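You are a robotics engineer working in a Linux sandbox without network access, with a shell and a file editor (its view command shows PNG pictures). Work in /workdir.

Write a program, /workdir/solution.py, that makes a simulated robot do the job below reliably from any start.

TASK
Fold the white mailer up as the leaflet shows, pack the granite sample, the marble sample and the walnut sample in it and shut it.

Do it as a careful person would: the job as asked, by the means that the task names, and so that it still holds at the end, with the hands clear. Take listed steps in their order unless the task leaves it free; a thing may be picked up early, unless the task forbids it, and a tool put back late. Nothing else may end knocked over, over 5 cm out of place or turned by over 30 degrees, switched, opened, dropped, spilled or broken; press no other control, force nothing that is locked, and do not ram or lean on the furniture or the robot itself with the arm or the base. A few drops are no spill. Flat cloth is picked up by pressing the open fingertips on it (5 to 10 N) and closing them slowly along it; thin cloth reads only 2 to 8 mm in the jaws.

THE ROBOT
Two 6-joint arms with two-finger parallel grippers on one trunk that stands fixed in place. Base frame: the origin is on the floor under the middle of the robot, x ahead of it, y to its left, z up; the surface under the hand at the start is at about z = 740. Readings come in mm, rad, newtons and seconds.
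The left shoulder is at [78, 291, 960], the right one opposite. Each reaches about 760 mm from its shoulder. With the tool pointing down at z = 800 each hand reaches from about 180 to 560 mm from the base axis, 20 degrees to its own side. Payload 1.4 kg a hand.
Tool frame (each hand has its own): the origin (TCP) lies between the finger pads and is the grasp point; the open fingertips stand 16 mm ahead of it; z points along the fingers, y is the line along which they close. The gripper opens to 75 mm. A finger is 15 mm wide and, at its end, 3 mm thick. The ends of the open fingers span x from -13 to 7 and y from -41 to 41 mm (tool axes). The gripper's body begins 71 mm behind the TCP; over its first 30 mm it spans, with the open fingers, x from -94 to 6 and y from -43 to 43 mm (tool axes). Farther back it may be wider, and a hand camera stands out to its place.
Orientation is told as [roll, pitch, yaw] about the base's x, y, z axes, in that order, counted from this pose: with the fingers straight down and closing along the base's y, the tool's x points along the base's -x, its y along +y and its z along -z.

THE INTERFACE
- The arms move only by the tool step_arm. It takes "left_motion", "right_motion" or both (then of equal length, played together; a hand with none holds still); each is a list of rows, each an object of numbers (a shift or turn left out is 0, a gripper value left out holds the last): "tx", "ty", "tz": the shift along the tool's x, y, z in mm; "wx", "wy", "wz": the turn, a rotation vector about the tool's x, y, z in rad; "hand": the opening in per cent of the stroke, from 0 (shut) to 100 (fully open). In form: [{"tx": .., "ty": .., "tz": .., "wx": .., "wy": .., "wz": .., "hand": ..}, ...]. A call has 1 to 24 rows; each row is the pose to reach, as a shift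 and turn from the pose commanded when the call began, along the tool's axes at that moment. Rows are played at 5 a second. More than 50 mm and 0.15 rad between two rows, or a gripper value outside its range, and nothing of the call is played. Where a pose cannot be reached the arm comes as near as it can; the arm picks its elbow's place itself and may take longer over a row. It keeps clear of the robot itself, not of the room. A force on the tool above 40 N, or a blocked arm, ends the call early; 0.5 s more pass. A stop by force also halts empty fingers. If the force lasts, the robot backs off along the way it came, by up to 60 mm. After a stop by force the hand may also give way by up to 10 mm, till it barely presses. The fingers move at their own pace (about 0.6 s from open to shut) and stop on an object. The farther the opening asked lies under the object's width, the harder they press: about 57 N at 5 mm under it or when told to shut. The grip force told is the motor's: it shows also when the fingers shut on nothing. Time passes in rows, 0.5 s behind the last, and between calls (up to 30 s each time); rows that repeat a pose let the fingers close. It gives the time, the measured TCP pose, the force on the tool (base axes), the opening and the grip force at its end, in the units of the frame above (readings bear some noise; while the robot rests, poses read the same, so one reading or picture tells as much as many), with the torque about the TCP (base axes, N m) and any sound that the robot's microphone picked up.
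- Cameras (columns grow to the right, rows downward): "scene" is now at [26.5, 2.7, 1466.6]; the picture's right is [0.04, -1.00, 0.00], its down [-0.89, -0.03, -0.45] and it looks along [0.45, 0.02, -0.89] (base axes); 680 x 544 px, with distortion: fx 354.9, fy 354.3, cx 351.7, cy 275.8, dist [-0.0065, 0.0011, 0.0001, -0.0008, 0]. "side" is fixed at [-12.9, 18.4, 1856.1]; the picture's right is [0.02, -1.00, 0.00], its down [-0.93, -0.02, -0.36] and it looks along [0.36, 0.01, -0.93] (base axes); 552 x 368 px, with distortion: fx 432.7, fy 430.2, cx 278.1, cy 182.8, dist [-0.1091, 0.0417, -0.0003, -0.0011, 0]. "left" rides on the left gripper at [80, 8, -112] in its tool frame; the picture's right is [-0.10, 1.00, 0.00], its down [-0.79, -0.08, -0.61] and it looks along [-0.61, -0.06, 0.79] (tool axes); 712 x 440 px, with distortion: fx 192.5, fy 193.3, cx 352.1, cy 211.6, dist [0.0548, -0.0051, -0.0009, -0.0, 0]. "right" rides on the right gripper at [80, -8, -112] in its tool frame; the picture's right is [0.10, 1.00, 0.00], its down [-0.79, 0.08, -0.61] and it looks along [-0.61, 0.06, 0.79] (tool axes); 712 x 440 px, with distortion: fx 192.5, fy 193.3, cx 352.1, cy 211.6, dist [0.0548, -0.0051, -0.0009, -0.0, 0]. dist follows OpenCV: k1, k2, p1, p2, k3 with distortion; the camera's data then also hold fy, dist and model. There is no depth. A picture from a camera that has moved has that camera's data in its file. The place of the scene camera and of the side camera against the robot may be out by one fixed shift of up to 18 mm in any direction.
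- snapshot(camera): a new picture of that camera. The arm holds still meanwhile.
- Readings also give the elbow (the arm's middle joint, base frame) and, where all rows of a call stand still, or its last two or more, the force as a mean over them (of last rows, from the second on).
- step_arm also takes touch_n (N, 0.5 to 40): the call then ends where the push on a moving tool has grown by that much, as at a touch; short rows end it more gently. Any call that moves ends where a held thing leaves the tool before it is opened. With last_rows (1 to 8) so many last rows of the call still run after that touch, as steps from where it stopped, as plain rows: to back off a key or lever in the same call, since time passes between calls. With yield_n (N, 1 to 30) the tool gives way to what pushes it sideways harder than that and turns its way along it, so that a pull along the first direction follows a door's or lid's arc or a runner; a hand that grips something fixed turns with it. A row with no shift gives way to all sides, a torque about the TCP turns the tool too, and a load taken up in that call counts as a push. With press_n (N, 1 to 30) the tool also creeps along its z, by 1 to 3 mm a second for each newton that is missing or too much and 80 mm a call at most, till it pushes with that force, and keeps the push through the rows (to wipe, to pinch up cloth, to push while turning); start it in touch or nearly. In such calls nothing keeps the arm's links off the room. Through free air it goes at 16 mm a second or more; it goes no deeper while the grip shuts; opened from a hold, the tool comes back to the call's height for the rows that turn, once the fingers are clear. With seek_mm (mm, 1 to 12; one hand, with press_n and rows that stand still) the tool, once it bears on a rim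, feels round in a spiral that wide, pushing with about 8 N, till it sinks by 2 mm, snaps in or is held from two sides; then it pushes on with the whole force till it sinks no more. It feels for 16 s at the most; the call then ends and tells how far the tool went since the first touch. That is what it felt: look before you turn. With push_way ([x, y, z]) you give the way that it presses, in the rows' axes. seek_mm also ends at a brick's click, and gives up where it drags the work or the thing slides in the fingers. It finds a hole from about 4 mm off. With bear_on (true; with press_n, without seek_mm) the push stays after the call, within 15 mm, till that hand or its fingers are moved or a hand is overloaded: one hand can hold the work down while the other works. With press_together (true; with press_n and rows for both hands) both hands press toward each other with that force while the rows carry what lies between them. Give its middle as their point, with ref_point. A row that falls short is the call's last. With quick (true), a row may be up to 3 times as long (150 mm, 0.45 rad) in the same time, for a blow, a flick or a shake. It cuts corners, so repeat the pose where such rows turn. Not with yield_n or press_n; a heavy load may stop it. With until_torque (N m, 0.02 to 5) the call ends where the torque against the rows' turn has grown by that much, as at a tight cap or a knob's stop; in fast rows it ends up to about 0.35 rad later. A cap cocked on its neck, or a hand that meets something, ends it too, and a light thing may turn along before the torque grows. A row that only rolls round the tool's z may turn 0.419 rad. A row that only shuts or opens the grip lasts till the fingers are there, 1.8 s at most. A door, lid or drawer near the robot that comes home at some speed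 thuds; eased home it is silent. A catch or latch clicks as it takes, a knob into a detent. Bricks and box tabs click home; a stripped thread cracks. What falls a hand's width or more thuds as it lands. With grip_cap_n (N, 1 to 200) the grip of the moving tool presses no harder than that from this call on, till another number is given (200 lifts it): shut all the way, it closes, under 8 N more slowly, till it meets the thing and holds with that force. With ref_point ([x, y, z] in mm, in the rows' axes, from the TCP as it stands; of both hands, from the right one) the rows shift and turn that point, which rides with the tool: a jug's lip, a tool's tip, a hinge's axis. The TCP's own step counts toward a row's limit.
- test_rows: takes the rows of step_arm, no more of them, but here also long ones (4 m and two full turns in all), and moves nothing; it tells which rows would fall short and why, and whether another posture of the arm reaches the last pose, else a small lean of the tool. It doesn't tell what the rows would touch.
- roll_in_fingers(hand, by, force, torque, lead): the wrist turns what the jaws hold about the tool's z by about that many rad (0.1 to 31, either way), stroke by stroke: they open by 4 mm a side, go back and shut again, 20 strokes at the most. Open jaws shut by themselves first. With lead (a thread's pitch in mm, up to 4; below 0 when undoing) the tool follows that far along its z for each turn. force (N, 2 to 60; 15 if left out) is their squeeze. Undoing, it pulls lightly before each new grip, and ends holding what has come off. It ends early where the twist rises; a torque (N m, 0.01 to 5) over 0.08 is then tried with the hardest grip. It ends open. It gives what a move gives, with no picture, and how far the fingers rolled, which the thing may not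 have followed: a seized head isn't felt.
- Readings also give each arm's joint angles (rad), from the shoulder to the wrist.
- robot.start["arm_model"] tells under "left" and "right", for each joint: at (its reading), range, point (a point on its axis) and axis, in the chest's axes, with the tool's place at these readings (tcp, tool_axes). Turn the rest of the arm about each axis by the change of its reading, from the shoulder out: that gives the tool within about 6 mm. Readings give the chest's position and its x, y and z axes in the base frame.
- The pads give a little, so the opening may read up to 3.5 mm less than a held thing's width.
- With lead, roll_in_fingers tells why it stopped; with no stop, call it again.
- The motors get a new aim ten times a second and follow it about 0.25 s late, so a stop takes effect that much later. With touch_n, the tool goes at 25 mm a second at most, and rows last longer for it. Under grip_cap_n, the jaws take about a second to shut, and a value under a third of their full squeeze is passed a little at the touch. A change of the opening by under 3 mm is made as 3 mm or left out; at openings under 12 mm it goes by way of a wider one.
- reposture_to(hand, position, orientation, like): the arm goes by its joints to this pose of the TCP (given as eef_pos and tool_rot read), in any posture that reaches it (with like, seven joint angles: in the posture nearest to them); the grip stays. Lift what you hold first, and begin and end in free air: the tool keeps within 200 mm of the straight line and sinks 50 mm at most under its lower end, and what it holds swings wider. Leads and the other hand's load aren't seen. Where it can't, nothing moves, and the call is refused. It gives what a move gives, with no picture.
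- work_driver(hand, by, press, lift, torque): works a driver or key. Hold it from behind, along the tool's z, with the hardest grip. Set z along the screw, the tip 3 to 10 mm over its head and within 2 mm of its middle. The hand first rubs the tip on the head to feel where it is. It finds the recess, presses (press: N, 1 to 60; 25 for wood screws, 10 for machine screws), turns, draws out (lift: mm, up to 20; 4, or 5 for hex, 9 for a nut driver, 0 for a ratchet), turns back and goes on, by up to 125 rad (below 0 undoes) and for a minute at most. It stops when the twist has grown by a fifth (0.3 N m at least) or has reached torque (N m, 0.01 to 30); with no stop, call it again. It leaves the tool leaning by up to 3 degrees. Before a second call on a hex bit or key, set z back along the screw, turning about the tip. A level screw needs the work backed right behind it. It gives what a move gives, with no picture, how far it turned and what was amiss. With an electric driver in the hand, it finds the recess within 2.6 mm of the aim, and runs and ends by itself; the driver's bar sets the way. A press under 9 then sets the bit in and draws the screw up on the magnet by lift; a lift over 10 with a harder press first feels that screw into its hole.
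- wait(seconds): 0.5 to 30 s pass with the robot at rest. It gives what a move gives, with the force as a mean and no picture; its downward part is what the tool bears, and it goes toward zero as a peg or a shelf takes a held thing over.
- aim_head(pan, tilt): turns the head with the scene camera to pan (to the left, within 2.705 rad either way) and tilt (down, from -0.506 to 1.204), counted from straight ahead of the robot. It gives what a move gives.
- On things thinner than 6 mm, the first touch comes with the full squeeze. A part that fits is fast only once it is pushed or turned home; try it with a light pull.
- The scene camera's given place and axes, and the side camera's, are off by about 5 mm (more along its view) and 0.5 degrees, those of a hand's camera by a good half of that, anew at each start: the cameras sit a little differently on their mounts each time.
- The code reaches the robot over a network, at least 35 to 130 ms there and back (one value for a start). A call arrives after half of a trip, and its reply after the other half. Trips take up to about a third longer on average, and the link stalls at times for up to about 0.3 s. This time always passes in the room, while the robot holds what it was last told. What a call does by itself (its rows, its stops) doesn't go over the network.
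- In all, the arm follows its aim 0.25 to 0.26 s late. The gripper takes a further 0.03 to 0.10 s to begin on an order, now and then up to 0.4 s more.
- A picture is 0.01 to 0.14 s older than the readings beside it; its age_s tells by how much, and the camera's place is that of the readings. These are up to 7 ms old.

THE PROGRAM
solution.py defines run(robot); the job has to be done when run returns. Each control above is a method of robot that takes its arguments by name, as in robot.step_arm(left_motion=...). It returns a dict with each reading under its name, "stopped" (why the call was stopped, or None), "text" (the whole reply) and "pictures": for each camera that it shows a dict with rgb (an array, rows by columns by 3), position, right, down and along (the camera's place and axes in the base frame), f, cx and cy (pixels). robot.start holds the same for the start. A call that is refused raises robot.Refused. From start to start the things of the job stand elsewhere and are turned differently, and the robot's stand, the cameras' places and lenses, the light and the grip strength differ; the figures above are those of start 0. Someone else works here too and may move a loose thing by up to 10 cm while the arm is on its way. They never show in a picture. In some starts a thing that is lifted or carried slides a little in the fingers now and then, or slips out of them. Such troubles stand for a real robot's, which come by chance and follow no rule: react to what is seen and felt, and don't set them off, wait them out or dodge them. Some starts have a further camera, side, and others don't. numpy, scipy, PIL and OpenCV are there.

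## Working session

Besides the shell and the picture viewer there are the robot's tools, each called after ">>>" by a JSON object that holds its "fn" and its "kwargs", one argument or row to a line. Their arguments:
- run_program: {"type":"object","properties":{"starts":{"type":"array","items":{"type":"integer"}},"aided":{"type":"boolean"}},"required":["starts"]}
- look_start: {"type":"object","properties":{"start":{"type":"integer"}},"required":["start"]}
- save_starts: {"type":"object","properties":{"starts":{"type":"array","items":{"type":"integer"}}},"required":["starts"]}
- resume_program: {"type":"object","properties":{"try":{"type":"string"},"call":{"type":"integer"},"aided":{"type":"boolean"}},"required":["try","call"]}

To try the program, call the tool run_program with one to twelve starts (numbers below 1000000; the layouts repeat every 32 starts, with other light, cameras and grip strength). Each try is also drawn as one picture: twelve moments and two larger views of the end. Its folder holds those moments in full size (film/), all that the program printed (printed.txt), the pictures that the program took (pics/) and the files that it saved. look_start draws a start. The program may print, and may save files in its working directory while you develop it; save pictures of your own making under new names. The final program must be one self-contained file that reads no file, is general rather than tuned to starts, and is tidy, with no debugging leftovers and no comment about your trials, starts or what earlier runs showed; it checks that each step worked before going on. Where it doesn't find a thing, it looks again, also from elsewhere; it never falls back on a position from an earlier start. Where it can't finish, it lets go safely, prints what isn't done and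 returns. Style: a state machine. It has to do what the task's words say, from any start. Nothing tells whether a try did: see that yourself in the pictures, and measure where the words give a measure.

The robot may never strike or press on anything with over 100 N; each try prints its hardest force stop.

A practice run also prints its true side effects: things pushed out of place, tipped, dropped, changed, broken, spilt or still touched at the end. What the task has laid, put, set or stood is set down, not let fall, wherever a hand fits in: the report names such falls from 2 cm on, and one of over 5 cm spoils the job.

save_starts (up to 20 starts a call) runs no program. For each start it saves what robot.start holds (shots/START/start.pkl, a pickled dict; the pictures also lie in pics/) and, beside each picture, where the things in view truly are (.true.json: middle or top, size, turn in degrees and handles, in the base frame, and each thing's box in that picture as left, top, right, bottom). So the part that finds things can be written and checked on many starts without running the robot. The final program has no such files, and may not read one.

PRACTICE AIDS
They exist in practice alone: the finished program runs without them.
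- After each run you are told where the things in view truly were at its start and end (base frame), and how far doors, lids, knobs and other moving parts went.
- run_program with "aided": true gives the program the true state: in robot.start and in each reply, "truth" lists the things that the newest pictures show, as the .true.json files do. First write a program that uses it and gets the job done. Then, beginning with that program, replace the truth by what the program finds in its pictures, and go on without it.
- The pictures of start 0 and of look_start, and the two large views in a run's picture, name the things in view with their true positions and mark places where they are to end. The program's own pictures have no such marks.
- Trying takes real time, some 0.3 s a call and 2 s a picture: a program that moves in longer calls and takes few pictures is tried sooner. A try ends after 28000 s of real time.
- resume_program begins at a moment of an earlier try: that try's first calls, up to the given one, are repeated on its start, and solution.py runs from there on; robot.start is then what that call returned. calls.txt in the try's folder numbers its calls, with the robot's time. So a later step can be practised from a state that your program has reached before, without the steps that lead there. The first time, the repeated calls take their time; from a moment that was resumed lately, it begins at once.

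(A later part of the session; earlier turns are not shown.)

```bash
cd /workdir; ls -la dev dev/lib; wc -l dev/lib/*.py
```

```text
dev:
total 1644
drwxr-xr-x 4 agent agent    4096 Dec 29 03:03 .
drwxr-xr-x 9 agent agent    4096 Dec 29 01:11 ..
-rw-r--r-- 1 agent agent    1727 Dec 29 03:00 L.py
-rw-r--r-- 1 agent agent    1437 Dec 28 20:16 base0.py
-rw-r--r-- 1 agent agent    1426 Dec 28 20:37 cal_off.py
-rw-r--r-- 1 agent agent     370 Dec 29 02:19 cmd.py
-rw-r--r-- 1 agent agent    3019 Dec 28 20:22 exp_base.py
-rw-r--r-- 1 agent agent    3038 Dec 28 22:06 f1.py
-rw-r--r-- 1 agent agent    1011 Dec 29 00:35 f10.py
-rw-r--r-- 1 agent agent    3048 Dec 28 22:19 f2.py
-rw-r--r-- 1 agent agent    1720 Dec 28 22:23 f3.py
-rw-r--r-- 1 agent agent    2182 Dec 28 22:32 f4.py
-rw-r--r-- 1 agent agent    1739 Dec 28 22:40 f5.py
-rw-r--r-- 1 agent agent    1616 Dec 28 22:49 f6.py
-rw-r--r-- 1 agent agent    1350 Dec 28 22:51 f7.py
-rw-r--r-- 1 agent agent    1265 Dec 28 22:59 f8.py
-rw-r--r-- 1 agent agent     708 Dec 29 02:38 f9.py
-rw-r--r-- 1 agent agent    1506 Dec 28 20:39 fing.py
-rw-r--r-- 1 agent agent    4904 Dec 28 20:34 fit0.py
-rw-r--r-- 1 agent agent    1726 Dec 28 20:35 fit1.py
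-rw-r--r-- 1 agent agent    2620 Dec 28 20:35 fit2.py
-rw-r--r-- 1 agent agent 1491819 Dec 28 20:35 fits0.pkl
-rw-r--r-- 1 agent agent    1478 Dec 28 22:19 g0.py
-rw-r--r-- 1 agent agent    6229 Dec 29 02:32 g1.py
-rw-r--r-- 1 agent agent    2860 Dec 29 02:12 g2.py
-rw-r--r-- 1 agent agent    2098 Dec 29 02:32 g3.py
-rw-r--r-- 1 agent agent    4111 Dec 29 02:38 g4.py
-rw-r--r-- 1 agent agent    1618 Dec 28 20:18 ik0.py
-rw-r--r-- 1 agent agent    1708 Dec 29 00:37 k2.py
-rw-r--r-- 1 agent agent    1216 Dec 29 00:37 keep.py
-rw-r--r-- 1 agent agent     913 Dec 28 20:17 kin0.py
drwxr-xr-x 2 agent agent    4096 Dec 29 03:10 lib
-rwxr-xr-x 1 agent agent     134 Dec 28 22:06 mk.sh
-rw-r--r-- 1 agent agent    4815 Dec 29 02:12 off.py
drwxr-xr-x 3 agent agent    4096 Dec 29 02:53 old
-rw-r--r-- 1 agent agent    1079 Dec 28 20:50 show.py
-rw-r--r-- 1 agent agent     867 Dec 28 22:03 stiff.py
-rw-r--r-- 1 agent agent    1265 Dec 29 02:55 t_cal.py
-rw-r--r-- 1 agent agent     540 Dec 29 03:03 t_st.py
-rw-r--r-- 1 agent agent    2001 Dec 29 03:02 t_tr.py
-rw-r--r-- 1 agent agent     639 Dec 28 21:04 tab.py
-rw-r--r-- 1 agent agent     870 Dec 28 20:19 vis0.py
-rw-r--r-- 1 agent agent     660 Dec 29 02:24 x_cmd.py

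dev/lib:
total 100
drwxr-xr-x 2 agent agent  4096 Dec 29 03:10 .
drwxr-xr-x 4 agent agent  4096 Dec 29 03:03 ..
-rw-r--r-- 1 agent agent  9576 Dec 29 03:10 a_kin.py
-rw-r--r-- 1 agent agent  5898 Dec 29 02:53 b_rig.py
-rw-r--r-- 1 agent agent  5482 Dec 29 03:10 c_box.py
-rw-r--r-- 1 agent agent 17784 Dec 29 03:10 d_see.py
-rw-r--r-- 1 agent agent  6154 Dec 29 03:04 e_bench.py
-rw-r--r-- 1 agent agent 26421 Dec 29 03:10 f_fold.py
-rw-r--r-- 1 agent agent  1824 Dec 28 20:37 x_cal.py
-rw-r--r-- 1 agent agent  3422 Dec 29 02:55 x_dev.py
  230 dev/lib/a_kin.py
  128 dev/lib/b_rig.py
  121 dev/lib/c_box.py
  322 dev/lib/d_see.py
  117 dev/lib/e_bench.py
  512 dev/lib/f_fold.py
    1 dev/lib/x_cal.py
   49 dev/lib/x_dev.py
 1480 total
```

```bash
cd /workdir/dev/lib; cat a_kin.py b_rig.py
```

```text
import math
import re
from collections import Counter, namedtuple

import cv2
import numpy as np
from scipy.ndimage import map_coordinates
from scipy.spatial.distance import cdist
from scipy.spatial.transform import Rotation

# ---------------------------------------------------------------- geometry

TABLE = 740.0
EX, EY, EZ = np.eye(3)
DOWN = np.diag([-1.0, 1.0, -1.0])


def vec(*values):
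    return np.array(values, float)


def unit(v):
    return v / (np.linalg.norm(v) + 1e-12)


def cross(a, b):
    return np.array([a[1] * b[2] - a[2] * b[1], a[2] * b[0] - a[0] * b[2], a[0] * b[1] - a[1] * b[0]])


def rot(v):
    """Rotation matrix of a rotation vector."""
    return cv2.Rodrigues(np.asarray(v, float))[0]


def rotvec(R):
    return Rotation.from_matrix(R).as_rotvec()


def turn(axis, degrees):
    return rot(axis * math.radians(degrees))


def wrap(degrees):
    return (degrees + 180.0) % 360.0 - 180.0


def sind(degrees):
    return math.sin(math.radians(degrees))


def cosd(degrees):
    return math.cos(math.radians(degrees))


def tool_axes(pointing, camera):
    """Axes of a tool whose fingers point one way and whose camera side faces, as near as it can, another."""
    z = unit(vec(*pointing))
    x = unit(vec(*camera) - (vec(*camera) @ z) * z)
    return np.array([x, cross(z, x), z]).T


# A fingertip pose, with the opening (mm) and the force (N) that the fingertips are to exert there.
Step = namedtuple("Step", "p R grip push", defaults=(0.0, np.zeros(3)))


def blend(a, b, t):
    """The step a fraction t of the way from step a to step b."""
    return Step(a.p + (b.p - a.p) * t, a.R @ rot(rotvec(a.R.T @ b.R) * t), a.grip + (b.grip - a.grip) * t,
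                a.push + (b.push - a.push) * t)


# ---------------------------------------------------------------- arms

JOINT_LOW = vec(-2.583, -1.536, 0.035, -1.536, 0.035, -2.059)
JOINT_HIGH = vec(3.019, 2.059, 3.054, 1.536, 3.107, 2.059)
JOINT_ZERO = vec(0, 0, math.pi / 2, 0, math.pi / 2, 0)
JOINT_POINTS = vec([60, 300, 919], [80, 300, 960], [80, 300, 1224], [325, 300, 1284], [399, 300, 1284],
                   [399, 300, 1284])
LINK_MASSES = vec(0.1, 1.47, 0.98, 0.47, 0.4, 0.75)
STIFFNESS = vec(240, 330, 220, 15, 13.5, 10)
TIP = vec(0.0, 0.0, 16.0)

# Spheres that cover a finger (x, mm behind the tip, radius) and the rest of the hand (x, y, z from the tips, radius).
FINGER_SPHERES = [(0, 5, 9), (-6, 18, 14), (-4, 34, 14), (-22, 34, 14), (-6, 52, 17), (-34, 52, 18), (-10, 72, 21),
                  (-44, 72, 24), (-74, 72, 22)]
HAND_SPHERES = [(-22, -26, -100, 34), (-22, 26, -100, 34), (-68, -26, -100, 34), (-68, 26, -100, 34),
                (-44, 0, -140, 45), (-44, 0, -185, 50), (20, 0, -140, 16), (50, 0, -138, 16), (80, 0, -132, 30)]

# Spread of the calibration terms: joint offsets, sag, play, base shift and tilt, camera mount.
ARM_SPREAD = np.concatenate([[0.015, 0.02, 0.025, 0.04, 0.03, 0.05], [1e-6, 0.001, 0.001, 0.008, 0.008, 0.01],
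                             [1e-6, 0.002, 0.002, 0.003, 0.002, 0.002], [10, 10, 5], [0.008] * 3,
                             [3, 3, 3], [0.006] * 3])


def forward(side, q):
    """TCP place and axes, and the joints' points and axes, at joint angles q."""
    axes = vec([0, 0, -side], [0, 1, 0], [0, 1, 0], [0, 1, 0], [0, 0, side], [-side, 0, 0])
    R, t, points, turned = np.eye(3), np.zeros(3), [], []
    for axis, point, angle in zip(axes, JOINT_POINTS * [1, side, 1], q - JOINT_ZERO):
        points.append(R @ point + t)
        turned.append(R @ axis)
        step = rot(axis * angle)
        t = R @ (point - step @ point) + t
        R = R @ step
    tool = R @ vec([0, 0, 1], [0, 1, 0], [-1, 0, 0])
    return R @ vec(565.3, 300 * side, 1240) + t, tool, np.array(points), np.array(turned)


def inverse(side, p, R):
    """Joint angles that put the TCP at p with axes R, or None."""
    wrist = p - 166.3 * R[:, 2] - 44 * R[:, 0] - vec(60, 300 * side, 960)
    swing = math.atan2(wrist[1], wrist[0])
    out = vec(math.cos(swing), math.sin(swing), 0)
    normal = vec(-out[1], out[0], 0)
    lean = float(np.clip(R[:, 2] @ normal, -1, 1))
    link = unit(R[:, 2] - lean * normal)
    wrist = wrist - 74 * link
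    r, h = wrist @ out - 20, wrist[2]
    upper, lower, crank = 264.0, math.hypot(245, 60), math.atan2(60, 245)
    cosine = (r * r + h * h - upper ** 2 - lower ** 2) / (2 * upper * lower)
    if abs(cosine) > 1:
        return None
    bend = math.acos(cosine)
    rise = math.atan2(h, r) + math.atan2(lower * math.sin(bend), upper + lower * cosine)
    pitch = (rise - bend - crank - math.atan2(link[2], link @ out) + math.pi) % (2 * math.pi) - math.pi
    x0 = cross(normal, link)
    roll = math.atan2(R[:, 0] @ cross(R[:, 2], x0), R[:, 0] @ x0)
    return vec(-side * swing, math.pi / 2 - rise, bend + crank, pitch, math.pi / 2 + side * math.asin(lean),
               -side * roll)


def joint_room(q):
    """How far (rad) the nearest joint is from its limit."""
    return -1.0 if q is None else float(min((q - JOINT_LOW).min(), (JOINT_HIGH - q).min()))


def body_room(side, q):
    """How far (mm) the hand is from the robot's platform and from the arm's own column."""
    p, R, points, _ = forward(side, q)
    parts = np.vstack([p + vec([0, 0, 0], [-30, 0, -45], [80, 8 * side, -112], [-44, 0, -90]) @ R.T, points[3]])
    over = np.maximum(np.abs(parts) - [157, 450, 853], 0)
    over[:, 0] *= parts[:, 0] > 0
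    beside = parts - [60, 300 * side, 998]
    beside[:, 2] = np.maximum(beside[:, 2], 0)
    return min((np.linalg.norm(over, axis=1) - [17, 30, 24, 57, 45]).min(),
               (np.linalg.norm(beside, axis=1) - [77, 90, 81, 103, 94]).min())


def gravity_torques(side, q):
    p, R, points, axes = forward(side, q)
    centres = np.array([points[0], (points[1] + points[2]) / 2, (points[2] + points[3]) / 2,
                        (points[3] + points[4]) / 2, points[4] + 20 * R[:, 2], p + R @ vec(-35, 0, -90)])
    mass = np.cumsum(LINK_MASSES[::-1])[::-1]
    lever = np.cumsum((centres * LINK_MASSES[:, None])[::-1], 0)[::-1] - points * mass[:, None]
    return 9.81e-3 * (lever[:, 0] * axes[:, 1] - lever[:, 1] * axes[:, 0])


class Arm:
    """One arm: its calibration, its commanded pose and its last readings. Poses are those of the fingertips."""

    def __init__(self, name):
        self.name = name
        self.side = 1 if name == "left" else -1
        self.base = vec(60, 300 * self.side, TABLE)
        self.terms = np.zeros(len(ARM_SPREAD))
        self.trim = np.zeros(3)
        self.command = self.read = self.joints = self.force = self.gap = self.aim = None

    def take(self, reply):
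        angles = Rotation.from_euler("xyz", reply[self.name + "_tool_rot"])
        self.read = vec(*reply[self.name + "_eef_pos"]), angles.as_matrix() @ DOWN
        self.joints = np.delete(vec(*reply[self.name + "_joint angles"]), 2)
        self.force = vec(*reply[self.name + "_contact_force"])
        self.gap = reply[self.name + "_finger_gap"]

    def true_tcp(self, q, terms=None):
        c = self.terms if terms is None else terms
        torque = gravity_torques(self.side, q)
        p, R, points, _ = forward(self.side, q + c[:6] + c[6:12] * torque + c[12:18] * np.tanh(torque / 0.05))
        tilt = rot(c[21:24])
        return points[0] + tilt @ (p - points[0]) + c[18:21], tilt @ R

    def pose(self):
        """Where the fingertips truly are."""
        p, R = self.true_tcp(self.joints)
        p = p + self.read[0] - forward(self.side, self.joints)[0]
        return Step(p + R @ TIP, R, self.gap)

    def spheres(self):
        """Centres and radii of spheres that cover the arm; the last three cover its camera."""
        tips, points = self.pose(), forward(self.side, self.joints)[2]
        fingers = [(x, way * (self.gap / 2 + r / 3), -back, r) for x, back, r in FINGER_SPHERES for way in (-1, 1)]
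        hand = np.array(fingers + HAND_SPHERES)
        along = np.linspace(0, 1, 6)[:, None]
        links = np.vstack([points[1] + (points[2] - points[1]) * along, points[2] + (points[3] - points[2]) * along,
                           points[4], points[4] - 45 * tips.R[:, 2]])
        return np.vstack([links, tips.p + hand[:, :3] @ tips.R.T]), np.concatenate([np.full(14, 54.0), hand[:, 3]])

    def solve(self, step):
        """The joint angles to command for a step, or None."""
        goal = step.p - step.R @ TIP
        p, R = goal, step.R
        q = inverse(self.side, p, R)
        for _ in range(2):
            if q is None:
                return None
            at, turned = self.true_tcp(q)
            p, R = p + goal - at, step.R @ turned.T @ R
            q = inverse(self.side, p, R)
        if q is not None and step.push.any():
            _, _, points, axes = forward(self.side, q)
            q = q + np.cross(axes, step.p - points) @ step.push / 1000 / STIFFNESS
        return q

    def reaches(self, step, margin=0.06):
        q = self.solve(step)
        return joint_room(q) > margin and q[2] > 0.55 and body_room(self.side, q) > 8

    def leaned(self, step):
        """The step, with the fingers leaning outward as far as the reach calls for."""
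        axis = cross(unit((step.p - self.base) * [1, 1, 0]), EZ)
        for degrees in range(0, 46, 3):
            tried = step._replace(R=turn(axis, degrees) @ step.R)
            if self.reaches(tried):
                return tried
        return step

    def resync(self):
        grip = self.gap if self.aim is None else self.aim.grip
        self.command, self.aim, self.trim = self.read, self.pose()._replace(grip=grip), np.zeros(3)


# ---------------------------------------------------------------- motion

class Trouble(Exception):
    """A step of the job did not work."""


class Rig:
    """Both arms, moved through true fingertip poses."""

    def __init__(self, robot):
        self.robot = robot
        self.carrying = False
        self.head_terms = np.zeros(6)
        self.left, self.right = self.arms = Arm("left"), Arm("right")
        self.take(robot.start)
        for arm in self.arms:
            arm.resync()

    def take(self, reply):
        self.reply = reply
        for arm in self.arms:
            arm.take(reply)

    def other(self, arm):
        return self.left if arm is self.right else self.right

    def move(self, *jobs, speed=25.0, **options):
        """Moves arms along straight lines through their steps, at so many mm a row. False if it was stopped."""
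        plans = []
        for arm, way in jobs:
            at, steps = arm.aim, []
            for step in way if isinstance(way, list) else [way]:
                count = max(np.linalg.norm(step.p - at.p) / speed, np.linalg.norm(rotvec(at.R.T @ step.R)) / 0.11,
                            np.linalg.norm(step.push - at.push) / 5, 1)
                count = math.ceil(count - 1e-6)
                steps += [blend(at, step, i / count) for i in range(1, count + 1)]
                at = step
            plans.append((arm, [(step, arm.solve(step._replace(p=step.p + arm.trim))) for step in steps]))
        return self.play(plans, options)

    def swing(self, *jobs):
        """Moves arms by their joints through free air, each through its steps."""
        plans = []
        for arm, way in jobs:
            arm.trim = np.zeros(3)
            at, rows = inverse(arm.side, *arm.command), []
            at = arm.joints if at is None else at
            for step in way if isinstance(way, list) else [way]:
                q = arm.solve(step)
                if q is None:
                    raise Trouble(f"the {arm.name} hand can't reach {step.p.round()}")
                count = math.ceil(max(np.abs(q - at)[:3].sum() / 0.1, np.abs(q - at).sum() / 0.2, 1))
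                rows += [(step, at + (q - at) * i / count) for i in range(1, count + 1)]
                at = q
            plans.append((arm, rows))
        return self.play(plans, {})

    def play(self, plans, options):
        """Plays rows of (step, joint angles). A call that ends because card slid off the fingers is taken up again."""
        plans = [(arm, self.spaced(arm, rows)) for arm, rows in plans]
        length = max(len(rows) for _, rows in plans)
        plans = [(arm, rows + rows[-1:] * (length - len(rows))) for arm, rows in plans]
        for first in range(0, length, 24):
            motion = {}
            for arm, rows in plans:
                p0, R0 = arm.command
                motion[arm.name + "_motion"] = [
                    dict(zip(("tx", "ty", "tz", "wx", "wy", "wz", "hand"),
                             map(float, (*R0.T @ (p - p0), *rotvec(R0.T @ R), np.clip(step.grip / 0.75, 0, 100)))))
                    for step, p, R in rows[first:first + 24]]
            self.take(self.robot.step_arm(**motion, **options))
            halted = self.reply["stopped"] or "short" in self.reply["text"]
            for arm, rows in plans:
                step, p, R = rows[first:first + 24][-1]
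                arm.aim, arm.command = step, (p, R)
                if halted:
                    arm.resync()
            lost = re.search(r"row (\d+).*held thing left", self.reply["text"])
            if lost and not self.carrying:
                done = min(first + int(lost[1]), length - 1)
                return self.play([(arm, [(step, inverse(arm.side, p, R)) for step, p, R in rows[done:]])
                                  for arm, rows in plans], options)
            if halted and "touch_n" in options and self.reply["stopped"]:
                return False
            if halted:
                raise Trouble("a move ended early: " + str(self.reply["stopped"] or "out of reach"))
        return True

    @staticmethod
    def spaced(arm, rows):
        """TCP poses for the rows' joint angles, with more rows put in where one would be too long."""
        out, at = [], Step(*arm.command)
        for step, q in rows:
            if joint_room(q) < 0.004:
                raise Trouble(f"the {arm.name} hand can't reach {step.p.round()}")
            to = Step(*forward(arm.side, q)[:2])
            count = math.ceil(max(np.linalg.norm(to.p - at.p) / 45, np.linalg.norm(rotvec(at.R.T @ to.R)) / 0.14, 0.5))
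            out += [(step, *blend(at, to, i / count)[:2]) for i in range(1, count + 1)]
            at = to
        return out

    def settle(self, *arms, tolerance=0.8):
        """Takes out what the soft joints leave of the way, in free air."""
        for _ in range(3):
            errors = [(arm, arm.aim.p - arm.pose().p) for arm in arms]
            errors = [(arm, error) for arm, error in errors if np.linalg.norm(error) > tolerance]
            if not errors:
                return
            for arm, error in errors:
                arm.trim = np.clip(arm.trim + 0.9 * error, -8, 8)
            self.move(*[(arm, arm.aim) for arm, _ in errors])

    def anchor(self, arm):
        """Makes the commanded pose known again, in free air."""
        reply = self.reply
        place, angles = reply[arm.name + "_eef_pos"], reply[arm.name + "_tool_rot"]
        arm.resync()
        self.take(self.robot.reposture_to(hand=arm.name, position=place, orientation=angles,
                                          like=reply[arm.name + "_joint angles"]))

    def picture(self, arm=None):
        camera = arm.name if arm else "scene"
        return Picture(self.robot.snapshot(camera=camera)["pictures"][camera], self, arm)

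    def wait(self, seconds):
        self.take(self.robot.wait(seconds=seconds))
```

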